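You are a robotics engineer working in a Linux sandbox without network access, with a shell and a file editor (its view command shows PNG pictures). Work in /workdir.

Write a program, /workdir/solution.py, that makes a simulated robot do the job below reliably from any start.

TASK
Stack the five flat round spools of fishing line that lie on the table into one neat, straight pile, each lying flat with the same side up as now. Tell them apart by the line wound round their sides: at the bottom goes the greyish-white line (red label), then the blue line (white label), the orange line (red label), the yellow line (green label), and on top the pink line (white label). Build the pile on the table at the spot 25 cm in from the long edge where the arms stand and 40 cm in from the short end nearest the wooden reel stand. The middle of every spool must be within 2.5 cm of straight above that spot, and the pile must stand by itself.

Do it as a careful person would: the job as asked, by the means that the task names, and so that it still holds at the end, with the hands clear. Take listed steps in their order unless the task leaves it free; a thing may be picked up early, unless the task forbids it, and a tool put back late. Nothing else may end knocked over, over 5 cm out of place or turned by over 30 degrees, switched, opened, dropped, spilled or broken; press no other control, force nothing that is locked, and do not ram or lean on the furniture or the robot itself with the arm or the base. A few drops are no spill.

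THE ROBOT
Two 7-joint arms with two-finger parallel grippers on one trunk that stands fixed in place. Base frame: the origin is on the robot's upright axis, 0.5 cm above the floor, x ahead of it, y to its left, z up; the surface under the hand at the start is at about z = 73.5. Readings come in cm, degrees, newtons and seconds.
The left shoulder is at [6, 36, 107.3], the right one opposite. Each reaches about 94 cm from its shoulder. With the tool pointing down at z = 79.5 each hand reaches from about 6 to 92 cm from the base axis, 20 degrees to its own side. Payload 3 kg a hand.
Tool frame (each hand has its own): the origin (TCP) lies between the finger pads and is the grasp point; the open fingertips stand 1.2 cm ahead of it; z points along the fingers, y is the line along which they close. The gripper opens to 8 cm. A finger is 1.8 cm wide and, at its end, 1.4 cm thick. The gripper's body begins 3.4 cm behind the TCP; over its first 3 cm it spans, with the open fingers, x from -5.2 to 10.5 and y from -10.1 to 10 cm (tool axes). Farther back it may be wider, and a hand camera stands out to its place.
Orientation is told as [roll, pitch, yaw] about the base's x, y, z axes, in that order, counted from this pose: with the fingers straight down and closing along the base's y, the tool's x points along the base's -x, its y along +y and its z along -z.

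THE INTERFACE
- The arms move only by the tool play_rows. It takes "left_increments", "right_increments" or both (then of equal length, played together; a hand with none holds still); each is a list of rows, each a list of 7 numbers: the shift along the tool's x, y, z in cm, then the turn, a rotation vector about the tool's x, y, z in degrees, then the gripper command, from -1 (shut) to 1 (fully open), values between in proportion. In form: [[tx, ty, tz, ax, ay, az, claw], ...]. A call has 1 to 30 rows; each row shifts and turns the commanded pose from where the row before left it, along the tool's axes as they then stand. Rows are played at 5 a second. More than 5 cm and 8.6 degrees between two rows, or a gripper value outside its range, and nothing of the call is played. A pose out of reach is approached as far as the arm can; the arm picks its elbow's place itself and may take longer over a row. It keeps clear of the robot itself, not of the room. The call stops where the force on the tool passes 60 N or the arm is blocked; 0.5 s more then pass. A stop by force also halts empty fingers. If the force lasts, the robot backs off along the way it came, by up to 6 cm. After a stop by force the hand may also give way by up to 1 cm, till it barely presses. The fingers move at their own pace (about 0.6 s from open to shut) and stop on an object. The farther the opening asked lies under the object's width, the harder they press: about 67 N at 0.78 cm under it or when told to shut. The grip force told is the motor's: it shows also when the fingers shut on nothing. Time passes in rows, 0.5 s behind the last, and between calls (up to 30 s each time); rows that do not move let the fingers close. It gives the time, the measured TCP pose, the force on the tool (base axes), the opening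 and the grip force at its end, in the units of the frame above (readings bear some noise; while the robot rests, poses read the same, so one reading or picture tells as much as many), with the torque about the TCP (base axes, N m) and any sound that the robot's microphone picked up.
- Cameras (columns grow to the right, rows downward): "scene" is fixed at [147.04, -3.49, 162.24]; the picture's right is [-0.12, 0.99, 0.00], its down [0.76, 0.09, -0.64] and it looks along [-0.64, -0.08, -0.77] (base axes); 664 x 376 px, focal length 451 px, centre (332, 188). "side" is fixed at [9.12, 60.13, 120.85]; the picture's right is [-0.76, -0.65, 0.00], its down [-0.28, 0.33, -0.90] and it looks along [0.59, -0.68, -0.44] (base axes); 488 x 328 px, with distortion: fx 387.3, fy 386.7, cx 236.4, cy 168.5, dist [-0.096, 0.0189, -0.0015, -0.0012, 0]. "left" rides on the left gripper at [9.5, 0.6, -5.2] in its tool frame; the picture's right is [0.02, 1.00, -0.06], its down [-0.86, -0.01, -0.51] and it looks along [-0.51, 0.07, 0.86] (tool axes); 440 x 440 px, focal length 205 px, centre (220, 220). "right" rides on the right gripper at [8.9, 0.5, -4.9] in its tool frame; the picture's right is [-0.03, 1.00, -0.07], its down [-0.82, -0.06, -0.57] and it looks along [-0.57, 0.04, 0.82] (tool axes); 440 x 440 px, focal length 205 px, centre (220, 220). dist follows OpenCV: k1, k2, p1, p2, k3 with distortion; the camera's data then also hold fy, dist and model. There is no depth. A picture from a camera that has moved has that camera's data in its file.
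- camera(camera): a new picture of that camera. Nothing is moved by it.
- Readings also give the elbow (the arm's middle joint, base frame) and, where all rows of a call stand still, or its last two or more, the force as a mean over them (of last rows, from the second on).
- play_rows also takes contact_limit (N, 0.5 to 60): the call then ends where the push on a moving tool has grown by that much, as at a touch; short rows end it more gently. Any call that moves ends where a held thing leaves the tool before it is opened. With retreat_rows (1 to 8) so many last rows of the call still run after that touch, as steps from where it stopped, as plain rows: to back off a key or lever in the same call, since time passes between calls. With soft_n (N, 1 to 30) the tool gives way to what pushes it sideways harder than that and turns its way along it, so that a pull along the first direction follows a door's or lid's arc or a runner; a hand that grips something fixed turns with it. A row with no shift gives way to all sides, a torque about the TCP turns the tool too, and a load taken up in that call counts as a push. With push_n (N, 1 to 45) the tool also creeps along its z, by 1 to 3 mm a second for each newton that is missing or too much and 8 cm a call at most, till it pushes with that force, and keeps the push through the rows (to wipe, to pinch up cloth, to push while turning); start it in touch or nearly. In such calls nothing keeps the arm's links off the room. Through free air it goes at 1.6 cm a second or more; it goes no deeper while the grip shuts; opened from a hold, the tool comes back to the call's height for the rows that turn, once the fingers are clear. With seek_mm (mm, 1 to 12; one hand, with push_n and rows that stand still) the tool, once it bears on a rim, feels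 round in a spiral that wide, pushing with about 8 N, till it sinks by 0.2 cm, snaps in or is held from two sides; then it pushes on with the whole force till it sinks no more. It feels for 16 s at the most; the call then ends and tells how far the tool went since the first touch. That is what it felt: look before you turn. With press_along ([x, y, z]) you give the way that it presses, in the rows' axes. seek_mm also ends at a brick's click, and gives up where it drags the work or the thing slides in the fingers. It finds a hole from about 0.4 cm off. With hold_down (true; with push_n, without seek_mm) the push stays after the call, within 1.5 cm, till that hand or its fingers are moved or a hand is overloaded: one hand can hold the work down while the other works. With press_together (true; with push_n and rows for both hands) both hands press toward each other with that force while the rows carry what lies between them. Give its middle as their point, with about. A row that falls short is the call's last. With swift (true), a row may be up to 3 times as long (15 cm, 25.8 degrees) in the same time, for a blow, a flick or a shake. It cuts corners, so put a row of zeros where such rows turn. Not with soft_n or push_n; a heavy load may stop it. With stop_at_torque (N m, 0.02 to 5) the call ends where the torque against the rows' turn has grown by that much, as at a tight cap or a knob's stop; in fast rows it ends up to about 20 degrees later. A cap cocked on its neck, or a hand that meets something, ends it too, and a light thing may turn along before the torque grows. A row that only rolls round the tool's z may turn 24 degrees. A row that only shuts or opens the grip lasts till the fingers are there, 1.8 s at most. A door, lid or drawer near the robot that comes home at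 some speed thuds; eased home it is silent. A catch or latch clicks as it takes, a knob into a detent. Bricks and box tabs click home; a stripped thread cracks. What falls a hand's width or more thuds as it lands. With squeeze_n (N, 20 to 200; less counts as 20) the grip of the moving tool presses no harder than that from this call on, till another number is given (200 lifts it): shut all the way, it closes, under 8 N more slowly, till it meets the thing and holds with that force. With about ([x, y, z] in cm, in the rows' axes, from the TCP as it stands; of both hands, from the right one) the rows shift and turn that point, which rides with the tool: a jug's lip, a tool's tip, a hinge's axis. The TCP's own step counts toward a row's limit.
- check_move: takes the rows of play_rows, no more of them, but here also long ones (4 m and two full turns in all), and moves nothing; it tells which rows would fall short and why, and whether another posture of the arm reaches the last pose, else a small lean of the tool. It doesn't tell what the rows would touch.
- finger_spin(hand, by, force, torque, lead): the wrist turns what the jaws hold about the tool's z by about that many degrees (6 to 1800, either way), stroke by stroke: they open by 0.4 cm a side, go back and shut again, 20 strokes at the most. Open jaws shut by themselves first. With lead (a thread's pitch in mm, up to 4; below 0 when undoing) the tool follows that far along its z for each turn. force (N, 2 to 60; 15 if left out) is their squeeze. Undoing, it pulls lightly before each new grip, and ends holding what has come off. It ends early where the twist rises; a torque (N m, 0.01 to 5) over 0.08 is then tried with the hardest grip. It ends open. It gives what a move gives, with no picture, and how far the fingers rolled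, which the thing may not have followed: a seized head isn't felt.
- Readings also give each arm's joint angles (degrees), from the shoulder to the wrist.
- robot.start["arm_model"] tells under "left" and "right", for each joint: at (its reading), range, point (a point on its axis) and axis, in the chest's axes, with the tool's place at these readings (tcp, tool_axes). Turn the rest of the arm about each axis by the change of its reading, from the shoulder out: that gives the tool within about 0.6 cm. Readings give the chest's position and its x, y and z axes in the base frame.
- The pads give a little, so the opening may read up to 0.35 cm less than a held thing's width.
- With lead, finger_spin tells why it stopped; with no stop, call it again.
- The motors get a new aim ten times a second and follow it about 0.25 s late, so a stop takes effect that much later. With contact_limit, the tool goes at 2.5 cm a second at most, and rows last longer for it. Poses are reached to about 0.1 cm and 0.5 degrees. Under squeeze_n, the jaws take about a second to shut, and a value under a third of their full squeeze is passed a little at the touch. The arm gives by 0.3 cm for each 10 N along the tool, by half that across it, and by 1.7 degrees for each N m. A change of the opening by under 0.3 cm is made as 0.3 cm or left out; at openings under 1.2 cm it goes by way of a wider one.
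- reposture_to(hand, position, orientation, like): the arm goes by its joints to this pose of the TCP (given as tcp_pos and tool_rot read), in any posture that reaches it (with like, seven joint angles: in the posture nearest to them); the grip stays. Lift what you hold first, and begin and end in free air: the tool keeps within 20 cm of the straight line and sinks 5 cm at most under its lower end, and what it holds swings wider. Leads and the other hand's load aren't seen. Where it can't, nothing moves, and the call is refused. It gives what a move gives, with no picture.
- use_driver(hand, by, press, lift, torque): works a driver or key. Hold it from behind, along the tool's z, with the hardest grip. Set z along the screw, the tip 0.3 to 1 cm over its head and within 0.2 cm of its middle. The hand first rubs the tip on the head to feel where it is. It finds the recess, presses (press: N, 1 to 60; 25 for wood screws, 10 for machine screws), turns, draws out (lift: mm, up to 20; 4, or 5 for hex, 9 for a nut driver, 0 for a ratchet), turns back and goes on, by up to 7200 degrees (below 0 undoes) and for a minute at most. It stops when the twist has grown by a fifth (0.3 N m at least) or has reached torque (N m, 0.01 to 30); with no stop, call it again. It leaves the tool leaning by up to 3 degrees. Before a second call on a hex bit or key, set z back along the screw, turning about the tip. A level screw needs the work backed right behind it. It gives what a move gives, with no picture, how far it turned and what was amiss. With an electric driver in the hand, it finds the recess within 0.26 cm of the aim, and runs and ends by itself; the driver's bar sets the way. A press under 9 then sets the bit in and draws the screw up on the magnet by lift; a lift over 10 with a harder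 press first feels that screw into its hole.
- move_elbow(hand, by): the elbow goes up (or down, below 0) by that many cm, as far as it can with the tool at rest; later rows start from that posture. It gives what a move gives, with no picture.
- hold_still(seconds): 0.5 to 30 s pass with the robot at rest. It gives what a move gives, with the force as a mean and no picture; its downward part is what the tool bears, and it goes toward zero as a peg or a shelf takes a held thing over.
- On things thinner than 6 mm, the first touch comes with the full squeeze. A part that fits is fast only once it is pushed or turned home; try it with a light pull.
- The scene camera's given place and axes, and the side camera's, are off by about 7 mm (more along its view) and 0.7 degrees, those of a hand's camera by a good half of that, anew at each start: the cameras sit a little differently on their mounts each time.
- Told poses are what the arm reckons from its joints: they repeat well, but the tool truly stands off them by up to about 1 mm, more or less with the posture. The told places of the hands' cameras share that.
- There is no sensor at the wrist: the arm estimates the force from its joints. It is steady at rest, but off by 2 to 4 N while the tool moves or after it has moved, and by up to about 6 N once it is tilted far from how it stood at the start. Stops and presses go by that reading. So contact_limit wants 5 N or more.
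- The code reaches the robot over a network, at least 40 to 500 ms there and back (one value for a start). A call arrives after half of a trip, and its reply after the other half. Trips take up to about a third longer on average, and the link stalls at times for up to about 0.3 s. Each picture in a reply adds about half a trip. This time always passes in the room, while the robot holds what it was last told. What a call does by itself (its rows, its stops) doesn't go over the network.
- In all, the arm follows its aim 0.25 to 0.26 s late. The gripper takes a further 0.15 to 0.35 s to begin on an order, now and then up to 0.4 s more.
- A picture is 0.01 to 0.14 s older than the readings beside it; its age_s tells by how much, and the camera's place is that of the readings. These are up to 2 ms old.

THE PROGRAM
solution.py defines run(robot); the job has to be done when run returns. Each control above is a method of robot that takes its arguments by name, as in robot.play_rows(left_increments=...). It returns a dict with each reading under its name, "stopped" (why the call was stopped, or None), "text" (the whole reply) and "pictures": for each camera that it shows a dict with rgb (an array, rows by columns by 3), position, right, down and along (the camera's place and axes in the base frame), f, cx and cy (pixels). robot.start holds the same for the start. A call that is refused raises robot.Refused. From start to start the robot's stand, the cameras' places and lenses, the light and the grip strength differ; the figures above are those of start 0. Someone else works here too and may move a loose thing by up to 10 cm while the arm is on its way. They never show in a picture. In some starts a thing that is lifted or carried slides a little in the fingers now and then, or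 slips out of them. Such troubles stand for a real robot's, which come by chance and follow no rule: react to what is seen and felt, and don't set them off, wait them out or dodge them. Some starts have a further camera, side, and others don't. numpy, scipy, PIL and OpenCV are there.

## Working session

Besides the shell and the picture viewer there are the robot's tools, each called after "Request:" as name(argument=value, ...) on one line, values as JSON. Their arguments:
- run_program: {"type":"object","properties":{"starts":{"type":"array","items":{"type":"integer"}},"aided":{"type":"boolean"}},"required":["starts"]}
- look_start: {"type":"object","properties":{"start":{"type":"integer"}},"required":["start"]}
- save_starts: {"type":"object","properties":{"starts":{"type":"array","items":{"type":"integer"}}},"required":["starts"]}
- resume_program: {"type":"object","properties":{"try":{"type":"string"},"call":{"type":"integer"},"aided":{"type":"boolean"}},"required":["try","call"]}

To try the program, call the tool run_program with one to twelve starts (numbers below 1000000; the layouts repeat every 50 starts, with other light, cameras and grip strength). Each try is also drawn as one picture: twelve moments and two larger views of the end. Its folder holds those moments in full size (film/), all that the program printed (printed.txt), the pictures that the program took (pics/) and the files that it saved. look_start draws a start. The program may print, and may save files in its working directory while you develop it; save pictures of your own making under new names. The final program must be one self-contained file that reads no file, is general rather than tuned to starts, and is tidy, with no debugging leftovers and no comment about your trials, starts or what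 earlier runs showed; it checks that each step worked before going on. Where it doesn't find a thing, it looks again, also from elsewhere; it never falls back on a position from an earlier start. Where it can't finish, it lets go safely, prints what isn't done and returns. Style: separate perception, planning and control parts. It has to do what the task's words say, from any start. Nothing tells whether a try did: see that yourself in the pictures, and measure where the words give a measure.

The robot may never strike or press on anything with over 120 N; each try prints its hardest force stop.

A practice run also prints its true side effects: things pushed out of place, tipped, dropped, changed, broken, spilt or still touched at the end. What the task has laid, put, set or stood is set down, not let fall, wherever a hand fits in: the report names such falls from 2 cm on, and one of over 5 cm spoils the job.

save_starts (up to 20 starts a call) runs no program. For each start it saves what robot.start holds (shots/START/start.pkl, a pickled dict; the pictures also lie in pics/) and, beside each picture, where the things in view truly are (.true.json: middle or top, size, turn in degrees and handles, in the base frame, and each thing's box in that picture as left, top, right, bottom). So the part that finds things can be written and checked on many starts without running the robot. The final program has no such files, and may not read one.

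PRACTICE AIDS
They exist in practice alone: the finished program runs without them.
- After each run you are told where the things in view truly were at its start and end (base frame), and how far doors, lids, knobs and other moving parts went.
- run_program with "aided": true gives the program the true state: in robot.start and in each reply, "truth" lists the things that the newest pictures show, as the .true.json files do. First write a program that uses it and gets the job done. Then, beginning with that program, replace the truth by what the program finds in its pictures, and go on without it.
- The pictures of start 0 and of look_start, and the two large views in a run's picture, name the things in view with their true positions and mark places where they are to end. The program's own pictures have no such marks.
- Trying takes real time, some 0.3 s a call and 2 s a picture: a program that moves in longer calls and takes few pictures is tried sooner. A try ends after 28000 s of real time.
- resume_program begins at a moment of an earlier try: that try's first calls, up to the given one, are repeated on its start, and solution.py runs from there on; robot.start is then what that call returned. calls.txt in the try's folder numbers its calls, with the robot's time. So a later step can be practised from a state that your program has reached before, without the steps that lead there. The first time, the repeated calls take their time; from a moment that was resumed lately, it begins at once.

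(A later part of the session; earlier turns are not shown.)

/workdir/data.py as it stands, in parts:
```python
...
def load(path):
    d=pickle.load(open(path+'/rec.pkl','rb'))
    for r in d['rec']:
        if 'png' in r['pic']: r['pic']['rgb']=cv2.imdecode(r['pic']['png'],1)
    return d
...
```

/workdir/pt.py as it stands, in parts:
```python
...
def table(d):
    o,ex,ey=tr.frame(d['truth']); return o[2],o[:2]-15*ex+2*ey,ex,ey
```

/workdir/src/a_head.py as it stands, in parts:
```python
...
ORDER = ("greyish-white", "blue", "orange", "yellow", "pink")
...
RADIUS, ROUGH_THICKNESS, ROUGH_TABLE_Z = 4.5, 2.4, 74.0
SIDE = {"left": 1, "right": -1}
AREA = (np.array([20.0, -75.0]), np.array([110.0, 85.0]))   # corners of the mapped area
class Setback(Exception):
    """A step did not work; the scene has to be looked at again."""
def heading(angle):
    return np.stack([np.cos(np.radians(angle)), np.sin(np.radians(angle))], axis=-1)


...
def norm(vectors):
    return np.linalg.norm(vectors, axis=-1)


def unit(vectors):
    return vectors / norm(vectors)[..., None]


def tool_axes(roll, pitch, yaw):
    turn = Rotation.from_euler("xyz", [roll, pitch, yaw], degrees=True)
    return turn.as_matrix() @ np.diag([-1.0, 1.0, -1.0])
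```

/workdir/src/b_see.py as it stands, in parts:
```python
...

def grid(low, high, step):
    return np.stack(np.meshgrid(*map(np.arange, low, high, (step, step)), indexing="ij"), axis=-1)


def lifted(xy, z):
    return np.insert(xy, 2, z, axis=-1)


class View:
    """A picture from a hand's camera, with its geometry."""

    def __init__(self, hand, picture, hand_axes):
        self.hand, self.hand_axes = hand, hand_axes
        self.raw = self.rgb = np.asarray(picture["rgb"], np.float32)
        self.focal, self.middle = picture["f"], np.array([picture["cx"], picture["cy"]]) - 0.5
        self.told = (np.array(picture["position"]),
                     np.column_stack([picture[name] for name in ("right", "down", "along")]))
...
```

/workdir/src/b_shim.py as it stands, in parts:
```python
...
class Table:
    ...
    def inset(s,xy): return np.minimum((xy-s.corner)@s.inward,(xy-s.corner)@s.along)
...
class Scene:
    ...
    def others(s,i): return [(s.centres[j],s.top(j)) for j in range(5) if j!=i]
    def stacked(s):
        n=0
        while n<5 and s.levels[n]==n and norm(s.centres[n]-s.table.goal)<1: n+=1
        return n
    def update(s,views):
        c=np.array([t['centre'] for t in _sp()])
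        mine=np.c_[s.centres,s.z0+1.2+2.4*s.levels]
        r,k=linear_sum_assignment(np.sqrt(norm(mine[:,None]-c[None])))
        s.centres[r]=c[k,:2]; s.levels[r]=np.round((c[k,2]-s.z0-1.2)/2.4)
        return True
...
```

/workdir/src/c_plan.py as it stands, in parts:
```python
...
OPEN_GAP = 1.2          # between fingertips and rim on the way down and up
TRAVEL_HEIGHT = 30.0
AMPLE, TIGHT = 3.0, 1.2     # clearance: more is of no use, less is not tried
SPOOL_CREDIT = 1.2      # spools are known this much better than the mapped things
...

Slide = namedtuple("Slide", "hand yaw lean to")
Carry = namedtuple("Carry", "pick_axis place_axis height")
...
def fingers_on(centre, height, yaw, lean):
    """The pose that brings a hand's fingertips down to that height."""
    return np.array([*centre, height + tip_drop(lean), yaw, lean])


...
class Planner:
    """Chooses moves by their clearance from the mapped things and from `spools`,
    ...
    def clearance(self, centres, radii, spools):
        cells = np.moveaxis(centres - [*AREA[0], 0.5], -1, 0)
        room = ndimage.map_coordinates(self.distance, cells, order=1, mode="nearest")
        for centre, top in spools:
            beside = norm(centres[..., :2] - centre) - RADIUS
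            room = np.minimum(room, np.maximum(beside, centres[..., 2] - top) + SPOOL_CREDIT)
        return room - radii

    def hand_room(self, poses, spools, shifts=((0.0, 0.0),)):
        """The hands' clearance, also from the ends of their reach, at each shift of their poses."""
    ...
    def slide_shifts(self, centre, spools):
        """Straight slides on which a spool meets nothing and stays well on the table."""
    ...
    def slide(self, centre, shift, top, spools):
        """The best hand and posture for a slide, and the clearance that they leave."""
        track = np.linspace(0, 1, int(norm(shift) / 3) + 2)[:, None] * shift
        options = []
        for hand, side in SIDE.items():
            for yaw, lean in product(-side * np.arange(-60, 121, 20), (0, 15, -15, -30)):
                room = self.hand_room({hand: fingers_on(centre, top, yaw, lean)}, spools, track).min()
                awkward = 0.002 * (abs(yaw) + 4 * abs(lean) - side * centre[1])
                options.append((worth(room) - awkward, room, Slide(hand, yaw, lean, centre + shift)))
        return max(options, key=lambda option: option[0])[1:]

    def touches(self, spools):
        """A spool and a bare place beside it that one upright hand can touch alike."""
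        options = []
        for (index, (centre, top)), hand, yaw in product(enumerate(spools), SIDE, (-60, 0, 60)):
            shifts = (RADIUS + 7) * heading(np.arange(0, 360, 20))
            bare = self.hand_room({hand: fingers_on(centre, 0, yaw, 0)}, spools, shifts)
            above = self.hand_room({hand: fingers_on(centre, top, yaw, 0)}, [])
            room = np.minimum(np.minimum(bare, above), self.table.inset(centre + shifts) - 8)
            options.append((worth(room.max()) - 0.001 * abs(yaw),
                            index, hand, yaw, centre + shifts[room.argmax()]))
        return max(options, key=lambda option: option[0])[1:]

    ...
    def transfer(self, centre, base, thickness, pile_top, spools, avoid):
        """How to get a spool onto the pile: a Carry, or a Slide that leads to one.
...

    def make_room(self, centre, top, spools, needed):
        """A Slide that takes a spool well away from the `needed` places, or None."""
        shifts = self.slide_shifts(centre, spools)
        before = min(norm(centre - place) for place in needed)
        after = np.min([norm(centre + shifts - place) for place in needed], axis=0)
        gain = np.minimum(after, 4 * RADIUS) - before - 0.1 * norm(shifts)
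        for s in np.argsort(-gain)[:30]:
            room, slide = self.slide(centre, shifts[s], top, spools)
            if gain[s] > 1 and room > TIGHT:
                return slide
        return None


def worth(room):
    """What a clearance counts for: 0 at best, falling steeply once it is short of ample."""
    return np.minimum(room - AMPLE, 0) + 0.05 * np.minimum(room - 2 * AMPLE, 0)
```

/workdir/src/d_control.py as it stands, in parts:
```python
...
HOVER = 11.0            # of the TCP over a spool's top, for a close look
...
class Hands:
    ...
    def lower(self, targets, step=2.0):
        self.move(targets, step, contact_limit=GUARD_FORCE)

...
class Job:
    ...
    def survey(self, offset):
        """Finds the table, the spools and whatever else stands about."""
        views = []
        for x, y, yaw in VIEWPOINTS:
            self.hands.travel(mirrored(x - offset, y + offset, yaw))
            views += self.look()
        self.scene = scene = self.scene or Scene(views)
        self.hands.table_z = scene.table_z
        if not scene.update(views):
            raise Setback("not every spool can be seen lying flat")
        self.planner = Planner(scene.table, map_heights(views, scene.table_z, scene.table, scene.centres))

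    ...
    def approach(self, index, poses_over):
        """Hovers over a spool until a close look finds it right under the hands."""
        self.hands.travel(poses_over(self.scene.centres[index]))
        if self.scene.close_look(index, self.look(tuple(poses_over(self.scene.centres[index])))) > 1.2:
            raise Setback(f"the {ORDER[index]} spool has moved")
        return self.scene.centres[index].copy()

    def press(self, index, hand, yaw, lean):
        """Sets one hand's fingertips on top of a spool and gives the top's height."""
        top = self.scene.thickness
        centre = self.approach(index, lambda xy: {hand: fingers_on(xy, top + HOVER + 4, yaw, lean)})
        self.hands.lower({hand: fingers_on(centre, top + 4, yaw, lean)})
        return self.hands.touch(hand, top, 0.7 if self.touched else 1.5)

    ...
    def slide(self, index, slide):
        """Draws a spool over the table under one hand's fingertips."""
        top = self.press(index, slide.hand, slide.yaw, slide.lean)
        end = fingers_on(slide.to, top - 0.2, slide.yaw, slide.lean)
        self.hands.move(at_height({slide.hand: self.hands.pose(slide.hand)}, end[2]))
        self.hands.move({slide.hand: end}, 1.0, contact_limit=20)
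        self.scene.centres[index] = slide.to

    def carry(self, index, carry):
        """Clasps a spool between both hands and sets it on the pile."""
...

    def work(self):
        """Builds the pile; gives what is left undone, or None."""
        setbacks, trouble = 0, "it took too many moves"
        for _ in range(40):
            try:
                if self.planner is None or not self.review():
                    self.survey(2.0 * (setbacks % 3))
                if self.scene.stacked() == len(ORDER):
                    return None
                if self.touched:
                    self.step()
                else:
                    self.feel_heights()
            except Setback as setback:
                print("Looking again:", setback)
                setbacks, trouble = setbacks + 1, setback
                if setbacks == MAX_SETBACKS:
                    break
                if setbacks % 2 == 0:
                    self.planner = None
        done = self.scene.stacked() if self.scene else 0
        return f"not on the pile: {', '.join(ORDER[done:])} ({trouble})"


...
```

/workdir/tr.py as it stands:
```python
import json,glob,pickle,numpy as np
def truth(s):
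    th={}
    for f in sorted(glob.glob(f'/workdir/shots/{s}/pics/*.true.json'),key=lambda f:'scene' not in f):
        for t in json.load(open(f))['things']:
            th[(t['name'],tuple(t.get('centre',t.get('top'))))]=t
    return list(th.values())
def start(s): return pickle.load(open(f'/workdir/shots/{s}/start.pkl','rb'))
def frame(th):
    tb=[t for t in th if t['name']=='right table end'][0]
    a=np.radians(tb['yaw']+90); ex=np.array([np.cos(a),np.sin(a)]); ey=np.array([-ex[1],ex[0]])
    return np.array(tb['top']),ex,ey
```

Request:
run_program(starts=[53,59,60,62,76,77], aided=true)

```text
start 53: the program ran to its end; ended at 421 s after 172 calls; force stops 0; side effects: none; picture: runs/020_start53/film.png
truly, at the start (base frame, cm): mono line spool middle [60.6, 4.4, 75.3], turned -103.0 degrees; right table end top [79.7, -13.6, 74.1], turned -94.0 degrees; mono line spool middle [60.5, 18.7, 75.3], turned -77.0 degrees; mono line spool middle [72.7, 9.6, 75.3], turned -109.0 degrees; braid line spool middle [53.5, -27.1, 75.3], turned -105.0 degrees; mono line spool middle [69.3, -28.0, 75.3], turned -95.0 degrees; lid middle [49.8, 29.6, 95.1], turned -2.0 degrees; water bottle middle [49.8, 29.6, 84.8], turned -2.0 degrees; lid middle [86.1, 0.3, 89.1], turned -168.0 degrees; take-up spool middle [76.2, 44.0, 82.5], turned -24.0 degrees; tackle box latch middle [78.1, -33.0, 77.2], turned to -0.0 degrees (shut 0.0, open 80.0); penetrating oil can middle [86.1, 0.3, 82.0], turned -168.0 degrees
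truly, at the end (base frame, cm): mono line spool middle [65.4, -10.0, 75.3], turned -134.0 degrees; right table end top [79.7, -13.6, 74.1], turned -94.0 degrees; mono line spool middle [65.2, -10.0, 77.7], turned -96.0 degrees; mono line spool middle [65.2, -10.1, 80.1], turned -79.0 degrees; braid line spool middle [65.3, -10.0, 82.5], turned -126.0 degrees; mono line spool middle [65.3, -10.1, 84.9], turned -105.0 degrees; lid middle [49.8, 29.6, 95.1], turned -2.0 degrees; water bottle middle [49.8, 29.6, 84.8], turned -2.0 degrees; lid middle [86.1, 0.3, 89.1], turned -168.0 degrees; tackle box latch middle [78.1, -33.0, 77.2], turned to -0.0 degrees (shut 0.0, open 80.0); penetrating oil can middle [86.1, 0.3, 82.0], turned -168.0 degrees
truly, parts that move: tackle box latch turns from 0 (shut) to 80 (open) degrees: -0 at the start, -0 to -0 on the way, -0 at the end; tackle box lid turns from 0 (shut) to 115 (open) degrees: -0 at the start, -0 to -0 on the way, -0 at the end; line guide slides from -50 (shut) to 36 (open) mm: 0 at the start, 0 to 0 on the way, 0 at the end; spool axle turns from 0 (shut) to 360 (open) degrees: 0 at the start, 0 to 0 on the way, 0 at the end; counter wheel turns from 0 (shut) to 360 (open) degrees: -0 at the start, -0 to -0 on the way, -0 at the end; motor shaft turns from 0 (shut) to 360 (open) degrees: -0 at the start, -0 to -0 on the way, -0 at the end; counter shoe slides from 0 (shut) to 40 (open) mm: 0 at the start, 0 to 0 on the way, 0 at the end
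All five spools are stacked on the spot.

start 59: the program ran to its end; ended at 391 s after 175 calls; force stops 0; side effects: none; picture: runs/020_start59/film.png
truly, at the start (base frame, cm): mono line spool middle [63.5, 5.7, 74.9], turned -85.0 degrees; right table end top [82.5, -12.3, 73.8], turned -93.0 degrees; mono line spool middle [63.3, 19.3, 74.9], turned -94.0 degrees; mono line spool middle [74.9, 9.3, 74.9], turned -84.0 degrees; braid line spool middle [57.3, -25.8, 74.9], turned -112.0 degrees; mono line spool middle [70.6, -27.6, 74.9], turned -88.0 degrees; lid middle [52.3, -42.1, 94.7], turned 141.0 degrees; water bottle middle [52.3, -42.1, 84.4], turned 141.0 degrees; lid middle [78.6, 32.6, 89.1], turned 169.0 degrees; penetrating oil can middle [78.6, 32.6, 81.9], turned 169.0 degrees; take-up spool middle [78.0, 45.2, 82.1], turned -23.0 degrees; line guide middle [87.0, 48.1, 83.9], slid to 0.0 (shut -5.0, open 3.6); tackle box latch middle [79.7, -32.5, 76.8], turned to -0.0 degrees (shut 0.0, open 80.0); small sinker middle [84.1, -25.3, 74.8], turned -3.0 degrees; fishing float middle [82.1, -42.7, 75.6], turned -100.0 degrees; counter wheel middle [97.6, 40.5, 81.6], turned to -0.0 degrees (shut 0.0, open 360.0)
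truly, at the end (base frame, cm): mono line spool middle [68.0, -8.9, 74.9], turned -95.0 degrees; right table end top [82.5, -12.3, 73.8], turned -93.0 degrees; mono line spool middle [68.0, -9.0, 77.3], turned -102.0 degrees; mono line spool middle [68.1, -9.0, 79.7], turned -89.0 degrees; braid line spool middle [68.1, -8.8, 82.1], turned -119.0 degrees; mono line spool middle [68.0, -8.9, 84.5], turned -98.0 degrees; lid middle [52.3, -42.1, 94.7], turned 141.0 degrees; water bottle middle [52.3, -42.1, 84.4], turned 141.0 degrees; lid middle [78.6, 32.6, 89.1], turned 169.0 degrees; tackle box latch middle [79.7, -32.5, 76.8], turned to -0.0 degrees (shut 0.0, open 80.0); penetrating oil can middle [78.6, 32.6, 81.9], turned 169.0 degrees
truly, parts that move: line guide slides from -50 (shut) to 36 (open) mm: 0 at the start, 0 to 0 on the way, 0 at the end; tackle box latch turns from 0 (shut) to 80 (open) degrees: -0 at the start, -0 to -0 on the way, -0 at the end; counter wheel turns from 0 (shut) to 360 (open) degrees: -0 at the start, -0 to -0 on the way, -0 at the end; tackle box lid turns from 0 (shut) to 115 (open) degrees: -0 at the start, -0 to -0 on the way, -0 at the end; motor shaft turns from 0 (shut) to 360 (open) degrees: -0 at the start, -0 to -0 on the way, -0 at the end; spool axle turns from 0 (shut) to 360 (open) degrees: 0 at the start, 0 to 0 on the way, 0 at the end; counter shoe slides from 0 (shut) to 40 (open) mm: 0 at the start, 0 to 0 on the way, 0 at the end; shoe lock screw turns from 0 (shut) to 180 (open) degrees: 0 at the start, 0 to 0 on the way, 0 at the end
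All five spools are stacked on the spot.

start 60: the program ran to its end; ended at 519 s after 200 calls; force stops 0; side effects: none; picture: runs/020_start60/film.png
truly, at the start (base frame, cm): mono line spool middle [63.4, 20.6, 76.0], turned -97.0 degrees; right table end top [84.7, 4.2, 74.8], turned -87.0 degrees; mono line spool middle [62.3, 35.2, 76.0], turned -80.0 degrees; mono line spool middle [76.0, 26.4, 76.0], turned -102.0 degrees; braid line spool middle [60.8, -12.4, 76.0], turned -85.0 degrees; mono line spool middle [76.7, -13.0, 76.0], turned -96.0 degrees; lid middle [56.6, -29.2, 95.8], turned 141.0 degrees; water bottle middle [56.6, -29.2, 85.5], turned 141.0 degrees; take-up spool middle [74.2, 60.9, 83.2], turned -17.0 degrees; tackle box latch middle [85.6, -15.3, 77.8], turned to -0.0 degrees (shut 0.0, open 80.0); lead line middle [77.6, 59.9, 84.2]; lid middle [94.4, 22.5, 89.0], turned 123.0 degrees
truly, at the end (base frame, cm): mono line spool middle [69.8, 5.9, 76.0], turned -105.0 degrees; right table end top [84.7, 4.2, 74.8], turned -87.0 degrees; mono line spool middle [70.0, 6.0, 78.4], turned -79.0 degrees; mono line spool middle [69.8, 6.1, 80.8], turned -89.0 degrees; braid line spool middle [69.8, 6.0, 83.2], turned -77.0 degrees; mono line spool middle [69.8, 6.0, 85.6], turned -114.0 degrees; lid middle [56.6, -29.2, 95.8], turned 141.0 degrees; water bottle middle [56.6, -29.2, 85.5], turned 141.0 degrees; lid middle [94.4, 22.5, 89.0], turned 123.0 degrees; tackle box latch middle [85.6, -15.3, 77.8], turned to -0.0 degrees (shut 0.0, open 80.0)
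truly, parts that move: tackle box latch turns from 0 (shut) to 80 (open) degrees: -0 at the start, -0 to -0 on the way, -0 at the end; tackle box lid turns from 0 (shut) to 115 (open) degrees: -0 at the start, -0 to -0 on the way, -0 at the end; line guide slides from -50 (shut) to 36 (open) mm: 0 at the start, 0 to 0 on the way, 0 at the end; motor shaft turns from 0 (shut) to 360 (open) degrees: -0 at the start, -0 to -0 on the way, -0 at the end; spool axle turns from 0 (shut) to 360 (open) degrees: 0 at the start, 0 to 0 on the way, 0 at the end; shoe lock screw turns from 0 (shut) to 180 (open) degrees: 0 at the start, 0 to 0 on the way, 0 at the end; counter wheel turns from 0 (shut) to 360 (open) degrees: -0 at the start, -0 to -0 on the way, -0 at the end; counter shoe slides from 0 (shut) to 40 (open) mm: 0 at the start, 0 to 0 on the way, 0 at the end
Looking again: a hand was held up on its way
All five spools are stacked on the spot.

start 62: the program ran to its end; ended at 456 s after 197 calls; force stops 0; side effects: none; picture: runs/020_start62/film.png
truly, at the start (base frame, cm): mono line spool middle [54.4, 20.1, 75.2], turned -67.0 degrees; right table end top [75.5, 5.4, 74.0], turned -83.0 degrees; mono line spool middle [51.2, 33.1, 75.2], turned -95.0 degrees; mono line spool middle [65.8, 26.0, 75.2], turned -78.0 degrees; braid line spool middle [53.1, -13.2, 75.2], turned -79.0 degrees; mono line spool middle [66.7, -11.1, 75.2], turned -83.0 degrees; lid middle [69.0, 47.1, 89.3], turned 83.0 degrees; penetrating oil can middle [69.0, 47.1, 82.1], turned 83.0 degrees; water bottle middle [39.1, 47.5, 84.7], turned 19.0 degrees; take-up spool middle [61.5, 61.3, 82.4], turned -13.0 degrees; running line middle [74.8, 59.5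, 82.0]; line guide middle [69.9, 65.7, 84.2], slid to 0.0 (shut -5.0, open 3.6); tackle box latch middle [75.4, -12.8, 77.1], turned to -0.0 degrees (shut 0.0, open 80.0); big sinker middle [74.3, 9.8, 74.9], turned -80.0 degrees; counter wheel middle [81.6, 60.0, 81.8], turned to -0.0 degrees (shut 0.0, open 360.0); counter shoe middle [80.7, 60.5, 78.6], slid to 0.0 (shut 0.0, open 4.0)
truly, at the end (base frame, cm): mono line spool middle [60.6, 6.3, 75.2], turned -45.0 degrees; right table end top [75.5, 5.4, 74.0], turned -83.0 degrees; mono line spool middle [60.6, 6.5, 77.6], turned -86.0 degrees; mono line spool middle [60.7, 6.4, 80.0], turned -71.0 degrees; braid line spool middle [60.6, 6.4, 82.4], turned -91.0 degrees; mono line spool middle [60.7, 6.3, 84.8], turned -83.0 degrees; lid middle [39.1, 47.5, 95.0], turned 19.0 degrees; lid middle [69.0, 47.1, 89.3], turned 83.0 degrees; water bottle middle [39.1, 47.5, 84.7], turned 19.0 degrees; tackle box latch middle [75.4, -12.8, 77.1], turned to -0.0 degrees (shut 0.0, open 80.0); penetrating oil can middle [69.0, 47.1, 82.1], turned 83.0 degrees
truly, parts that move: line guide slides from -50 (shut) to 36 (open) mm: 0 at the start, 0 to 0 on the way, 0 at the end; tackle box latch turns from 0 (shut) to 80 (open) degrees: -0 at the start, -0 to -0 on the way, -0 at the end; counter wheel turns from 0 (shut) to 360 (open) degrees: -0 at the start, -0 to -0 on the way, -0 at the end; counter shoe slides from 0 (shut) to 40 (open) mm: 0 at the start, 0 to 0 on the way, 0 at the end; tackle box lid turns from 0 (shut) to 115 (open) degrees: -0 at the start, -0 to -0 on the way, -0 at the end; spool axle turns from 0 (shut) to 360 (open) degrees: 0 at the start, 0 to 0 on the way, 0 at the end; motor shaft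 turns from 0 (shut) to 360 (open) degrees: -0 at the start, -0 to -0 on the way, -0 at the end; black reel bail turns from 0 (shut) to 150 (open) degrees: 0 at the start, 0 to 0 on the way, 0 at the end
Looking again: a hand was held up on its way
All five spools are stacked on the spot.

start 76: the program ran to its end; ended at 453 s after 186 calls; force stops 0; side effects: none; picture: runs/020_start76/film.png
truly, at the start (base frame, cm): mono line spool middle [59.6, 21.6, 75.2], turned -98.0 degrees; right table end top [80.7, 4.2, 74.0], turned -85.0 degrees; mono line spool middle [57.1, 32.7, 75.2], turned -68.0 degrees; mono line spool middle [72.2, 25.0, 75.2], turned -90.0 degrees; braid line spool middle [57.9, -13.0, 75.2], turned -66.0 degrees; mono line spool middle [71.4, -13.5, 75.2], turned -68.0 degrees; lid middle [53.3, -30.1, 95.0], turned -170.0 degrees; water bottle middle [53.3, -30.1, 84.6], turned -170.0 degrees; tackle box latch middle [80.0, -16.0, 77.0], turned to -0.0 degrees (shut 0.0, open 80.0); small sinker middle [82.2, -7.9, 75.1], turned 14.0 degrees; take-up spool middle [68.7, 60.7, 82.4], turned -15.0 degrees; big sinker middle [80.9, 4.8, 74.9], turned -88.0 degrees; small sinker middle [85.7, -7.5, 75.1], turned 8.0 degrees; big sinker middle [79.6, 8.6, 74.9], turned -83.0 degrees; lid middle [89.8, 36.7, 88.3], turned -95.0 degrees; tackle box lid middle [88.7, -14.9, 78.2], turned to -0.0 degrees (shut 0.0, open 115.0)
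truly, at the end (base frame, cm): mono line spool middle [66.0, 5.6, 75.2], turned -130.0 degrees; right table end top [80.7, 4.2, 74.0], turned -85.0 degrees; mono line spool middle [65.8, 5.6, 77.6], turned -69.0 degrees; mono line spool middle [65.8, 5.6, 80.0], turned -71.0 degrees; braid line spool middle [65.9, 5.7, 82.4], turned -67.0 degrees; mono line spool middle [65.7, 5.6, 84.8], turned -68.0 degrees; lid middle [53.3, -30.1, 95.0], turned -170.0 degrees; water bottle middle [53.3, -30.1, 84.6], turned -170.0 degrees; lid middle [89.8, 36.7, 88.3], turned -95.0 degrees; tackle box latch middle [80.0, -16.0, 77.0], turned to -0.0 degrees (shut 0.0, open 80.0)
truly, parts that move: tackle box latch turns from 0 (shut) to 80 (open) degrees: -0 at the start, -0 to -0 on the way, -0 at the end; tackle box lid turns from 0 (shut) to 115 (open) degrees: -0 at the start, -0 to -0 on the way, -0 at the end; line guide slides from -50 (shut) to 36 (open) mm: 0 at the start, 0 to 0 on the way, 0 at the end; counter wheel turns from 0 (shut) to 360 (open) degrees: -0 at the start, -0 to -0 on the way, -0 at the end; spool axle turns from 0 (shut) to 360 (open) degrees: 0 at the start, 0 to 0 on the way, 0 at the end; shoe lock screw turns from 0 (shut) to 180 (open) degrees: 0 at the start, 0 to 0 on the way, 0 at the end; counter shoe slides from 0 (shut) to 40 (open) mm: 0 at the start, 0 to 0 on the way, 0 at the end; reset button slides from 0 (shut) to 3 (open) mm: -0 at the start, -0 to -0 on the way, -0 at the end
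All five spools are stacked on the spot.

start 77: the program ran to its end; ended at 480 s after 217 calls; force stops 0; side effects: none; picture: runs/020_start77/film.png
truly, at the start (base frame, cm): mono line spool middle [64.9, 2.8, 75.7], turned -99.0 degrees; right table end top [81.8, -17.7, 74.5], turned -97.0 degrees; mono line spool middle [65.5, 16.1, 75.7], turned -101.0 degrees; mono line spool middle [76.8, 5.8, 75.7], turned -102.0 degrees; braid line spool middle [56.9, -29.6, 75.7], turned -115.0 degrees; mono line spool middle [70.0, -33.3, 75.7], turned -77.0 degrees; lid middle [64.1, -47.7, 88.9], turned 90.0 degrees; penetrating oil can middle [64.1, -47.7, 82.1], turned 90.0 degrees; lid middle [58.6, 40.2, 95.5], turned -140.0 degrees; tackle box latch middle [77.8, -37.0, 77.7], turned to -0.0 degrees (shut 0.0, open 80.0); water bottle middle [58.6, 40.2, 85.2], turned -140.0 degrees; small sinker middle [81.8, -29.3, 75.6], turned 0.0 degrees; big sinker middle [82.3, -17.1, 75.4], turned -99.0 degrees; big sinker middle [81.7, -13.1, 75.4], turned -93.0 degrees; small sinker middle [85.5, -29.7, 75.6], turned -5.0 degrees; fishing float middle [80.9, -47.2, 76.5], turned -96.0 degrees
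truly, at the end (base frame, cm): mono line spool middle [67.8, -13.2, 75.7], turned -118.0 degrees; right table end top [81.8, -17.7, 74.5], turned -97.0 degrees; mono line spool middle [67.9, -13.1, 78.1], turned -99.0 degrees; mono line spool middle [67.9, -13.2, 80.5], turned -104.0 degrees; braid line spool middle [67.9, -13.2, 82.9], turned -133.0 degrees; mono line spool middle [67.5, -13.3, 85.3], turned -108.0 degrees; lid middle [64.1, -47.7, 88.9], turned 90.0 degrees; penetrating oil can middle [64.1, -47.7, 82.1], turned 90.0 degrees; lid middle [58.6, 40.2, 95.5], turned -140.0 degrees; tackle box latch middle [77.8, -37.0, 77.7], turned to -0.0 degrees (shut 0.0, open 80.0); small sinker middle [81.8, -29.3, 75.6], turned 0.0 degrees; tackle box lid middle [86.8, -37.8, 78.9], turned to -0.0 degrees (shut 0.0, open 115.0)
truly, parts that move: tackle box latch turns from 0 (shut) to 80 (open) degrees: -0 at the start, -0 to -0 on the way, -0 at the end; line guide slides from -50 (shut) to 36 (open) mm: 0 at the start, 0 to 0 on the way, 0 at the end; motor shaft turns from 0 (shut) to 360 (open) degrees: -0 at the start, -0 to -0 on the way, -0 at the end; spool axle turns from 0 (shut) to 360 (open) degrees: 0 at the start, 0 to 0 on the way, 0 at the end; tackle box lid turns from 0 (shut) to 115 (open) degrees: -0 at the start, -0 to -0 on the way, -0 at the end; shoe lock screw turns from 0 (shut) to 180 (open) degrees: 0 at the start, 0 to 0 on the way, 0 at the end; counter wheel turns from 0 (shut) to 360 (open) degrees: -0 at the start, -0 to -0 on the way, -0 at the end; counter shoe slides from 0 (shut) to 40 (open) mm: 0 at the start, 0 to 0 on the way, 0 at the end
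Looking again: there is no room to take the pink spool
Looking again: there is no room to take the pink spool
All five spools are stacked on the spot.
```

```bash
cd /workdir; for s in 60 62; do echo == $s; grep -B7 -m1 SETBACK runs/020_start$s/log.txt | cut -c1-260; done; echo == 77; grep -E "^>|SETBACK|transfer|make_room" runs/020_start77/log.txt | grep -v review | cut -c1-200 | tail -22
```

```text
== 60
      #170 t453 l [51.94, 7.07, 88.36] [-0.1, -18.1, -80.0] F[0.4, 0.2, 0.4] r [54.39, -5.37, 88.23] [0.1, -18.1, 99.7] F[-1.2, 1.4, 0.2] 12.0 
   close_look -> (np.float64(0.09999999999996056), array([53.2,  0.9]), 'pic', 48) cpu 0.0
      check every row is in reach
      #174 t459 l [51.84, 7.13, 79.52] [-0.1, -18.1, -80.0] F[-1.1, 0.0, -0.1] r [54.38, -5.32, 79.44] [0.1, -18.1, 99.7] F[-0.1, 0.9, 0.5] 12.0 
      #175 t462 l [51.85, 7.1, 77.1] [-0.1, -18.1, -80.0] F[0.3, 0.8, 0.7] r [54.39, -5.34, 76.94] [0.1, -18.1, 99.7] F[-0.6, 2.3, 0.3] 12.0 
      #176 t464 l [52.0, 6.26, 77.05] [-0.1, -18.1, -80.0] F[-0.6, 0.5, 0.0] r [54.22, -4.56, 76.93] [0.1, -18.1, 99.7] F[0.7, 2.9, 0.3]  STOP stopped in row 6 (left hand): the arm was blocked (arm near the other arm); the commanded pose is now the measured on
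      #177 t466 l [51.73, 7.95, 77.03] [-0.1, -18.1, -80.0] F[-0.9, -1.1, 0.3] r [54.54, -6.23, 76.91] [0.1, -18.1, 99.7] F[-0.2, 2.7, -0.1]  
  SETBACK in carry a hand was held up on its way
== 62
> carry 3 Carry(pick_axis=np.int64(10), place_axis=np.int64(10), height=np.float64(8.970000000000002))
      #126 t287 l [51.87, -6.83, 104.04] [-0.2, -17.9, -79.9] F[0.8, -0.7, -1.0] r [53.93, -19.55, 103.95] [-0.3, -18.2, 99.7] F[-0.2, 2.0, 1.8]  
      #127 t294 l [51.89, -6.85, 87.37] [-0.2, -17.9, -79.9] F[-0.2, -0.2, -0.2] r [53.97, -19.48, 87.27] [-0.2, -18.2, 99.7] F[-0.3, 1.3, 1.2] 12.0 
   close_look -> (np.float64(0.3162277660169239), array([ 53.1, -13.5]), 'pic', 38) cpu 0.0
      check every row is in reach
      #131 t300 l [51.99, -7.26, 78.56] [-0.2, -17.9, -79.9] F[0.1, -1.4, 0.0] r [54.11, -19.76, 78.55] [-0.3, -18.2, 99.7] F[0.1, 2.1, 1.5] 12.0 
      #132 t302 l [52.04, -7.28, 77.89] [0.0, -17.9, -79.9] F[0.6, -0.1, 0.1] r [54.05, -19.78, 77.21] [-0.3, -18.2, 99.7] F[-0.7, 1.6, 1.6] 12.0 STOP stopped in row 9 (left hand): the force on the tool changed by as much as was asked; the commanded pose now l
  SETBACK in carry a hand was held up on its way
== 77
> carry 0 Carry(pick_axis=np.int64(10), place_axis=np.int64(-10), height=np.float64(1.8))
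   transfer -> Slide(hand='left', yaw=np.int64(0), lean=0, to=array([58.65,  7.96])) cpu 2.3
> slide 1 Slide(hand='left', yaw=np.int64(0), lean=0, to=array([58.65,  7.96]))
   transfer -> Carry(pick_axis=np.int64(-10), place_axis=np.int64(-10), height=np.float64(4.199999999999991)) cpu 0.2
> carry 1 Carry(pick_axis=np.int64(-10), place_axis=np.int64(-10), height=np.float64(4.199999999999991))
   transfer -> Slide(hand='left', yaw=np.int64(0), lean=15, to=array([58.97,  8.73])) cpu 1.4
> slide 2 Slide(hand='left', yaw=np.int64(0), lean=15, to=array([58.97,  8.73]))
   transfer -> Carry(pick_axis=np.int64(-10), place_axis=np.int64(-10), height=np.float64(6.599999999999983)) cpu 0.3
> carry 2 Carry(pick_axis=np.int64(-10), place_axis=np.int64(-10), height=np.float64(6.599999999999983))
   transfer -> Slide(hand='right', yaw=np.int64(0), lean=0, to=array([ 52.28, -16.91])) cpu 0.9
> slide 3 Slide(hand='right', yaw=np.int64(0), lean=0, to=array([ 52.28, -16.91]))
   transfer -> Carry(pick_axis=np.int64(10), place_axis=np.int64(-10), height=np.float64(8.999999999999975)) cpu 0.2
> carry 3 Carry(pick_axis=np.int64(10), place_axis=np.int64(-10), height=np.float64(8.999999999999975))
   transfer -> None cpu 4.6
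   transfer -> None cpu 4.6
> survey 4.0
   transfer -> Slide(hand='right', yaw=np.int64(-20), lean=15, to=array([ 51.81, -22.9 ])) cpu 2.9
> slide 4 Slide(hand='right', yaw=np.int64(-20), lean=15, to=array([ 51.81, -22.9 ]))
   transfer -> Slide(hand='right', yaw=np.int64(0), lean=0, to=array([ 52., -17.])) cpu 1.1
> slide 4 Slide(hand='right', yaw=np.int64(0), lean=0, to=array([ 52., -17.]))
   transfer -> Carry(pick_axis=np.int64(20), place_axis=np.int64(-10), height=np.float64(11.399999999999967)) cpu 0.2
> carry 4 Carry(pick_axis=np.int64(20), place_axis=np.int64(-10), height=np.float64(11.399999999999967))
```

View /workdir/runs/020_start77/film.png

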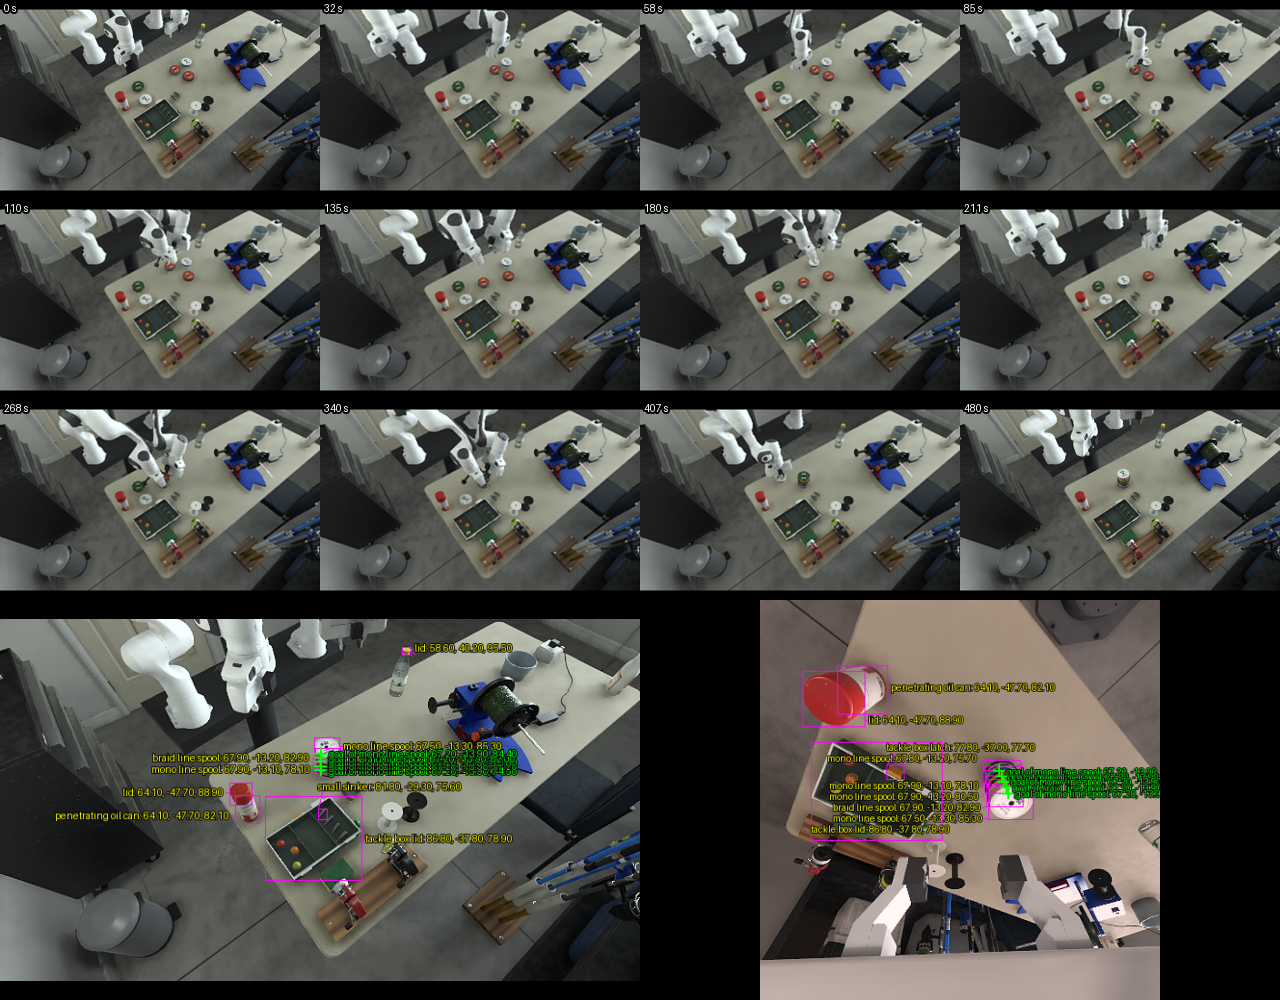

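```bash
cd /workdir && grep -A12 -m1 "SETBACK" runs/020_start62/log.txt | grep -E "update|transfer"| cut -c1-200;  grep -E "^>|SETBACK" runs/020_start60/log.txt | grep -v review | cut -c1-120 | tail -7
cat > simplan.py <<'EOF'
import sys,time,numpy as np,os
src=''.join(open(f'/workdir/src/{f}.py').read() for f in ('a_head','b_shim','c_plan','d_control'))
exec(src)
import tr
from multiprocessing import Pool
np.set_printoptions(precision=1,suppress=True)
GHOST=int(os.environ.get('GHOST',1)); MOVE=int(os.environ.get('MOVE',0))
def one(s):
    th=tr.truth(s%60); TRUTH.update(all=th,start=th,now=th)
    sc=Scene([]); rng=np.random.default_rng(s)
    o,ex,ey=tr.frame(th)
    nom=np.array([(-20,18),(-20,31),(-8,22),(-24.5,-16),(-10.5,-16)])
    loc=lambda c:np.stack([(c-o[:2])@ex,(c-o[:2])@ey],-1)
    r,k=linear_sum_assignment(norm(nom[:,None]-loc(sc.centres)[None])); sc.centres=sc.centres[k]
    if len(k)<5: return f'{s} missing'
    real=Planner(sc.table,sc.heights)
    if GHOST:
        g=np.stack(np.meshgrid(np.arange(AREA[0][0],AREA[1][0]),np.arange(AREA[0][1],AREA[1][1]),indexing='ij'),-1); L=loc(g)
        H=sc.heights.copy(); box=(H>3)&(H<7)&(L[...,1]<-5); H[box]=np.clip(5+(-8-L[...,1])*1.2,5,25)[box]
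        H=ndimage.grey_dilation(H,footprint=ndimage.generate_binary_structure(2,1)); H=np.maximum(H+2*(H>0),2*ndimage.binary_dilation(H>0))
        H[norm(g[:,:,None]-sc.centres).min(-1)<7]=0; H[g[...,0]>100]=26; sc.heights=H
    pl=Planner(sc.table,sc.heights); out=[]; t0=time.time(); victim=rng.integers(5) if MOVE else -1
    for it in range(20):
        i=sc.stacked()
        if i==5: break
        if i==victim:
            victim=-1
            for _ in range(100):
                c=sc.centres[i]+rng.uniform(4,10)*heading(rng.uniform(0,360))
                if real.clearance(np.array([[*c,1.]]),RADIUS,[])[0]>0.3 and sc.table.inset(c)>5 and min(norm(c-p) for p,_ in sc.others(i))>9.3: sc.centres[i]=c; out.append(f'{i}:MOVED{loc(c)}'); break
        if hasattr(pl,'next_move'): j,m=pl.next_move(sc,[])
        else: j,m=i,pl.transfer(sc.centres[i],0,2.4,i*2.4,sc.others(i),[])
        if m is None: out.append(f'{i}:NONE'); break
        if isinstance(m,Carry): out.append(f'{i}:C({m.pick_axis},{m.place_axis},+{m.height-i*2.4:.0f})'); sc.centres[i]=sc.table.goal; sc.levels[i]=i
        else: out.append(f'{j}:S({m.hand[0]}{m.yaw}/{m.lean},{loc(m.to)-loc(sc.centres[j])})'); sc.centres[j]=m.to
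    else: out.append('LOOP NONE')
    return ' '.join([str(s),*out,'%.0fs'%(time.time()-t0)])
if __name__=='__main__':
    for r in Pool(2).imap(one,map(int,sys.argv[1:])): print(r,flush=True)
EOF
python3 simplan.py $(seq 0 59) > /tmp/sp1.txt; grep -E "NONE|missing" /tmp/sp1.txt | awk '{print $1,$(NF-1)}' | tr '\n' ';'
```

```text
   update -> (True, [[60.6, 6.4], [60.7, 6.6], [60.7, 6.4], [52.9, -5.1], [66.6, -11.0]], array([0, 1, 2, 0, 0]), 'pic', 40) cpu 0.2
   transfer -> Slide(hand='right', yaw=np.int64(20), lean=0, to=array([46.99, -6.14])) cpu 2.7
> carry 2 Carry(pick_axis=np.int64(-10), place_axis=np.int64(0), height=np.float64(6.600000000000011))
> slide 3 Slide(hand='left', yaw=np.int64(-20), lean=0, to=array([53.1 ,  0.59]))
> carry 3 Carry(pick_axis=np.int64(10), place_axis=np.int64(10), height=np.float64(9.000000000000018))
> slide 4 Slide(hand='right', yaw=np.int64(20), lean=15, to=array([53.22,  0.6 ]))
> carry 4 Carry(pick_axis=np.int64(10), place_axis=np.int64(10), height=np.float64(11.400000000000023))
  SETBACK in carry a hand was held up on its way
> carry 4 Carry(pick_axis=np.int64(30), place_axis=np.int64(10), height=np.float64(11.400000000000023))
24 4:NONE;26 4:NONE;
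```

```bash
cd /workdir && python3 - <<'EOF'
import pickle,glob,numpy as np
for p in ['runs/020_start60','runs/020_start62','runs/020_start76']:
    d=pickle.load(open(p+'/rec.pkl','rb'))
    for r in d['rec']:
        if r['tag'].startswith('carry') and r['hand']=='left':
            s=r['state']; print(p[-2:],r['tag'],np.round((np.array(s['left_tcp_pos'])+s['right_tcp_pos'])[:2]/2),round(s['left_tool_rot'][2]+90),np.round(s['left_elbow']),np.round(s['right_elbow']),np.round(s['left_joint angles']).astype(int),np.round(s['right_joint angles']).astype(int))
import tr
print([j['range'] for j in tr.start(0)['arm_model']['left']['joints']] if 'joints' in tr.start(0)['arm_model']['left'] else tr.start(0)['arm_model']['left'].keys())
EOF
```

```text
60 carry0 [59. 17.] 20 [ 21.  36. 136.] [ 32. -26. 124.] [-12  13  26 138  26  22 -82] [ 11  46  33  90  -8  45 -71]
60 carry1 [58. 29.] 0 [ 22.  36. 136.] [ 31. -20. 121.] [   0   14   -2  131   30   40 -117] [ 25  53  29  77 -13  42 -40]
60 carry2 [61. 26.] -10 [ 25.  33. 134.] [ 32. -22. 121.] [  17   21  -18  121   34   47 -125] [ 20  52  32  81 -21  39 -26]
60 carry3 [53.  1.] 10 [ 18.  26. 136.] [ 25. -34. 134.] [ 50  15 -17 134  44  25 -86] [ -9  23  38 128   7  29 -80]
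60 carry4 [53.  1.] 10 [ 20.  29. 136.] [ 22. -28. 135.] [ 22  14  10 135  31  22 -77] [ 23  19   7 126  28  32 -94]
60 carry4 [53.  1.] 30 [ 20.  31. 136.] [ 24. -28. 133.] [  7  13  27 142  12  11 -39] [  20   24    9  117   22   43 -109]
62 carry0 [49.  6.] -20 [ 21.  32. 136.] [ 20. -28. 136.] [   8   14   17  135   26   33 -107] [ 19  16  22 139  17  11 -46]
62 carry1 [54. 25.] -10 [ 20.  35. 137.] [ 29. -22. 126.] [   4   12   -2  136   30   39 -122] [ 25  41  26  99 -13  28 -27]
62 carry2 [54. 26.] -10 [ 20.  33. 137.] [ 31. -24. 124.] [  22   12  -21  135   35   41 -127] [ 15  47  39  96 -31  32 -15]
62 carry3 [ 53. -13.] 10 [ 21.  21. 132.] [ 22. -37. 136.] [ 45  25  -2 119  30  24 -63] [-25  16  40 137  16  30 -99]
62 carry3 [47. -6.] 20 [ 16.  24. 136.] [ 27. -54. 124.] [ 53  13  -7 140  41  14 -62] [-57  55  77 136 -55  44 -51]
62 carry4 [ 59. -24.] 0 [ 27.  18. 125.] [ 22. -60. 122.] [ 40  44   4  87  17  38 -59] [-73  58  75 127 -53  48 -55]
76 carry0 [58. 11.] 30 [ 20.  33. 136.] [ 31. -27. 126.] [  2  13  20 141  28  14 -65] [ 11  41  26  95   2  46 -89]
76 carry1 [56. 30.] 0 [ 21.  37. 136.] [ 30. -19. 121.] [  -3   13    0  135   30   38 -118] [ 29  51  25  80 -10  40 -40]
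76 carry2 [62. 27.] -20 [ 27.  34. 133.] [ 31. -21. 121.] [  10   25  -11  115   28   51 -130] [ 23  52  29  82 -24  36 -14]
76 carry3 [49.  2.] 0 [ 17.  27. 137.] [ 22. -32. 135.] [ 49  11 -17 139  45  27 -97] [ -6  18  40 137  11  19 -68]
76 carry4 [49. -1.] 0 [ 24.  37. 134.] [ 19. -28. 136.] [ 154  -24 -124  139  -11   19  -55] [ 30  12   4 138  38  24 -90]
dict_keys(['at', 'range', 'point', 'axis', 'slides', 'tcp', 'tool_axes'])
```

```bash
cd /workdir && python3 - <<'EOF'
s=open('src/c_plan.py').read()
s=s.replace('Slide = namedtuple("Slide", "hand yaw lean to")','Slide = namedtuple("Slide", "hand yaw lean offset to")')
s=s.replace("TRAVEL_HEIGHT = 30.0\n","LEAD = 1.5              # sliding fingers press this far ahead of a spool's middle\nTRAVEL_HEIGHT = 30.0\n")
old=s[s.index('        track = np.linspace(0, 1, int(norm(shift) / 3) + 2)'):s.index('    def touches')]
new='''        offset = LEAD * unit(shift)
        track = offset + np.linspace(0, 1, int(norm(shift) / 3) + 2)[:, None] * shift
        options = []
        for hand, side in SIDE.items():
            for yaw, lean in product(-side * np.arange(-60, 121, 10), (0, 15, -15, -30)):
                room = self.hand_room({hand: fingers_on(centre, top, yaw, lean)}, spools, track).min()
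                awkward = 0.002 * (abs(yaw) + 4 * abs(lean) - side * centre[1])
                options.append((worth(room) - awkward, room, Slide(hand, yaw, lean, offset, centre + shift)))
        return max(options, key=lambda option: option[0])[1:]

'''
s=s.replace(old,new)
old=s[s.index('    def make_room'):s.index('def worth')]
new='''    def make_room(self, centre, top, spools, needed):
        """A Slide that takes a spool into the open and away from the `needed` places, or None."""
        def freedom(xy):
            rooms = [norm(xy - place) - RADIUS for place in needed]
            rooms.append(self.clearance(lifted(xy, 6.0), 0.0, []))
            return np.sqrt(np.clip(rooms, 0, 3 * RADIUS)).sum(axis=0)

        shifts = self.slide_shifts(centre, spools)
        gain = freedom(centre + shifts) - freedom(centre) - 0.02 * norm(shifts)
        for s in np.argsort(-gain)[:(gain > 0.2).sum()]:
            room, slide = self.slide(centre, shifts[s], top, spools)
            if room > TIGHT:
                return slide
        return None

    def next_move(self, scene, avoid):
        """The spool to move next and how: the lowest missing one, or one that is in its way."""
        index, goal = scene.stacked(), self.table.goal
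        centre, thickness = scene.centres[index], scene.thickness
        move = self.transfer(centre, scene.levels[index] * thickness, thickness,
                             index * thickness, scene.others(index), avoid)
        if move:
            return index, move
        loose = [i for i in range(index, len(ORDER)) if scene.levels[i] == 0]
        for i in sorted(loose, key=lambda i: norm(scene.centres[i] - [goal, centre]).min()):
            needed = [goal] if i == index else [goal, centre]
            move = self.make_room(scene.centres[i], thickness, scene.others(i), needed)
            if move:
                return i, move
        return index, None


'''
s=s.replace(old,new)
open('src/c_plan.py','w').write(s)

s=open('src/d_control.py').read()
old=s[s.index('        scene = self.scene\n        index = scene.stacked()'):s.index('    def work')]
new='''        index, move = self.planner.next_move(self.scene, self.failed_clasps)
        if move is None:
            raise Setback(f"there is no room to take the {ORDER[index]} spool")
        if isinstance(move, Carry):
            self.carry(index, move)
        else:
            self.slide(index, move)

'''
s=s.replace(old,new)
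s=s.replace("def press(self, index, hand, yaw, lean):","def press(self, index, hand, yaw, lean=0, offset=0):")
s=s.replace('''        centre = self.approach(index, lambda xy: {hand: fingers_on(xy, top + HOVER + 4, yaw, lean)})
        self.hands.lower({hand: fingers_on(centre, top + 4, yaw, lean)})''','''        hover = top + HOVER + 4
        centre = self.approach(index, lambda xy: {hand: fingers_on(xy + offset, hover, yaw, lean)})
        self.hands.lower({hand: fingers_on(centre + offset, top + 4, yaw, lean)})''')
s=s.replace('''slide.yaw, slide.lean)
        end = fingers_on(slide.to, top''','''slide.yaw, slide.lean, slide.offset)
        end = fingers_on(slide.to + slide.offset, top''')
open('src/d_control.py','w').write(s)
# shared helpers
s=open('src/b_see.py').read()
a=s.index('def grid('); b=s.index('class View')
helpers=s[a:b]; open('src/b_see.py','w').write(s[:a]+s[b:])
s=open('src/a_head.py').read()
s=s.replace('def tool_axes',helpers+'def tool_axes'); open('src/a_head.py','w').write(s)
EOF
time python3 simplan.py $(seq 0 59) > /tmp/sp1.txt; grep -E "NONE|missing" /tmp/sp1.txt | awk '{print $1,$(NF-1)}' | tr '\n' ';'; grep -E "^(24|26|27) " /tmp/sp1.txt
```

```text
multiprocessing.pool.RemoteTraceback: 
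"""
Traceback (most recent call last):
  File "/workdir/simplan.py", line 31, in one
    if hasattr(pl,'next_move'): j,m=pl.next_move(sc,[])
                                    ~~~~~~~~~~~~^^^^^^^
  File "<string>", line 319, in next_move
  File "<string>", line 301, in make_room
  File "<string>", line 297, in freedom
  File "<string>", line 186, in clearance
RuntimeError: input and output rank must be > 0
"""

The above exception was the direct cause of the following exception:

Traceback (most recent call last):
  File "/workdir/simplan.py", line 39, in <module>
    for r in Pool(2).imap(one,map(int,sys.argv[1:])): print(r,flush=True)
             ~~~~~~~~~~~~^^^^^^^^^^^^^^^^^^^^^^^^^^^
RuntimeError: input and output rank must be > 0

real	2m18.046s
user	4m33.475s
sys	0m0.540s
```

```bash
cd /workdir && sed -i 's/freedom(centre) - 0.02/freedom(centre[None]) - 0.02/' src/c_plan.py && time python3 simplan.py $(seq 24 59) > /tmp/sp2.txt; grep -E "NONE|missing" /tmp/sp2.txt | awk '{print $1,$(NF-1)}' | tr '\n' ';'; grep -E "^(24|26|27) " /tmp/sp2.txt
```

```text
24 0:S(l0/0,[-2.7 -7. ]) 0:C(20,0,+2) 1:C(10,0,+2) 2:C(20,0,+2) 3:S(r10/-15,[-4.7 29.6]) 3:C(-20,-10,+2) 4:S(r30/-15,[-5.7 -2. ]) 4:S(r40/-15,[-16.   19.8]) 4:S(r0/0,[ 2.6 13.3]) 4:C(-20,-10,+2) 17s
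26 0:S(l0/0,[ -2.7 -10.1]) 0:C(30,-10,+2) 1:C(-10,-10,+2) 2:S(l0/0,[-11.6   3.1]) 2:C(-20,-10,+2) 3:S(l0/0,[-7.6 16.3]) 3:C(0,0,+2) 4:S(r10/0,[-21.8  10.1]) 4:S(r0/0,[0.5 6. ]) 4:C(0,0,+2) 13s
27 0:S(l0/0,[-10.7  -5.4]) 0:C(0,-10,+2) 1:S(l0/0,[ -6.5 -10.1]) 1:C(-10,-10,+2) 2:S(l0/15,[ 0.4 -3. ]) 2:C(0,-10,+2) 3:S(r10/0,[-6.1 12. ]) 3:C(10,-10,+2) 4:S(r30/-15,[-18.9  12.3]) 4:C(20,-10,+2) 10s
real	3m32.573s
user	6m58.367s
sys	0m0.746s
```

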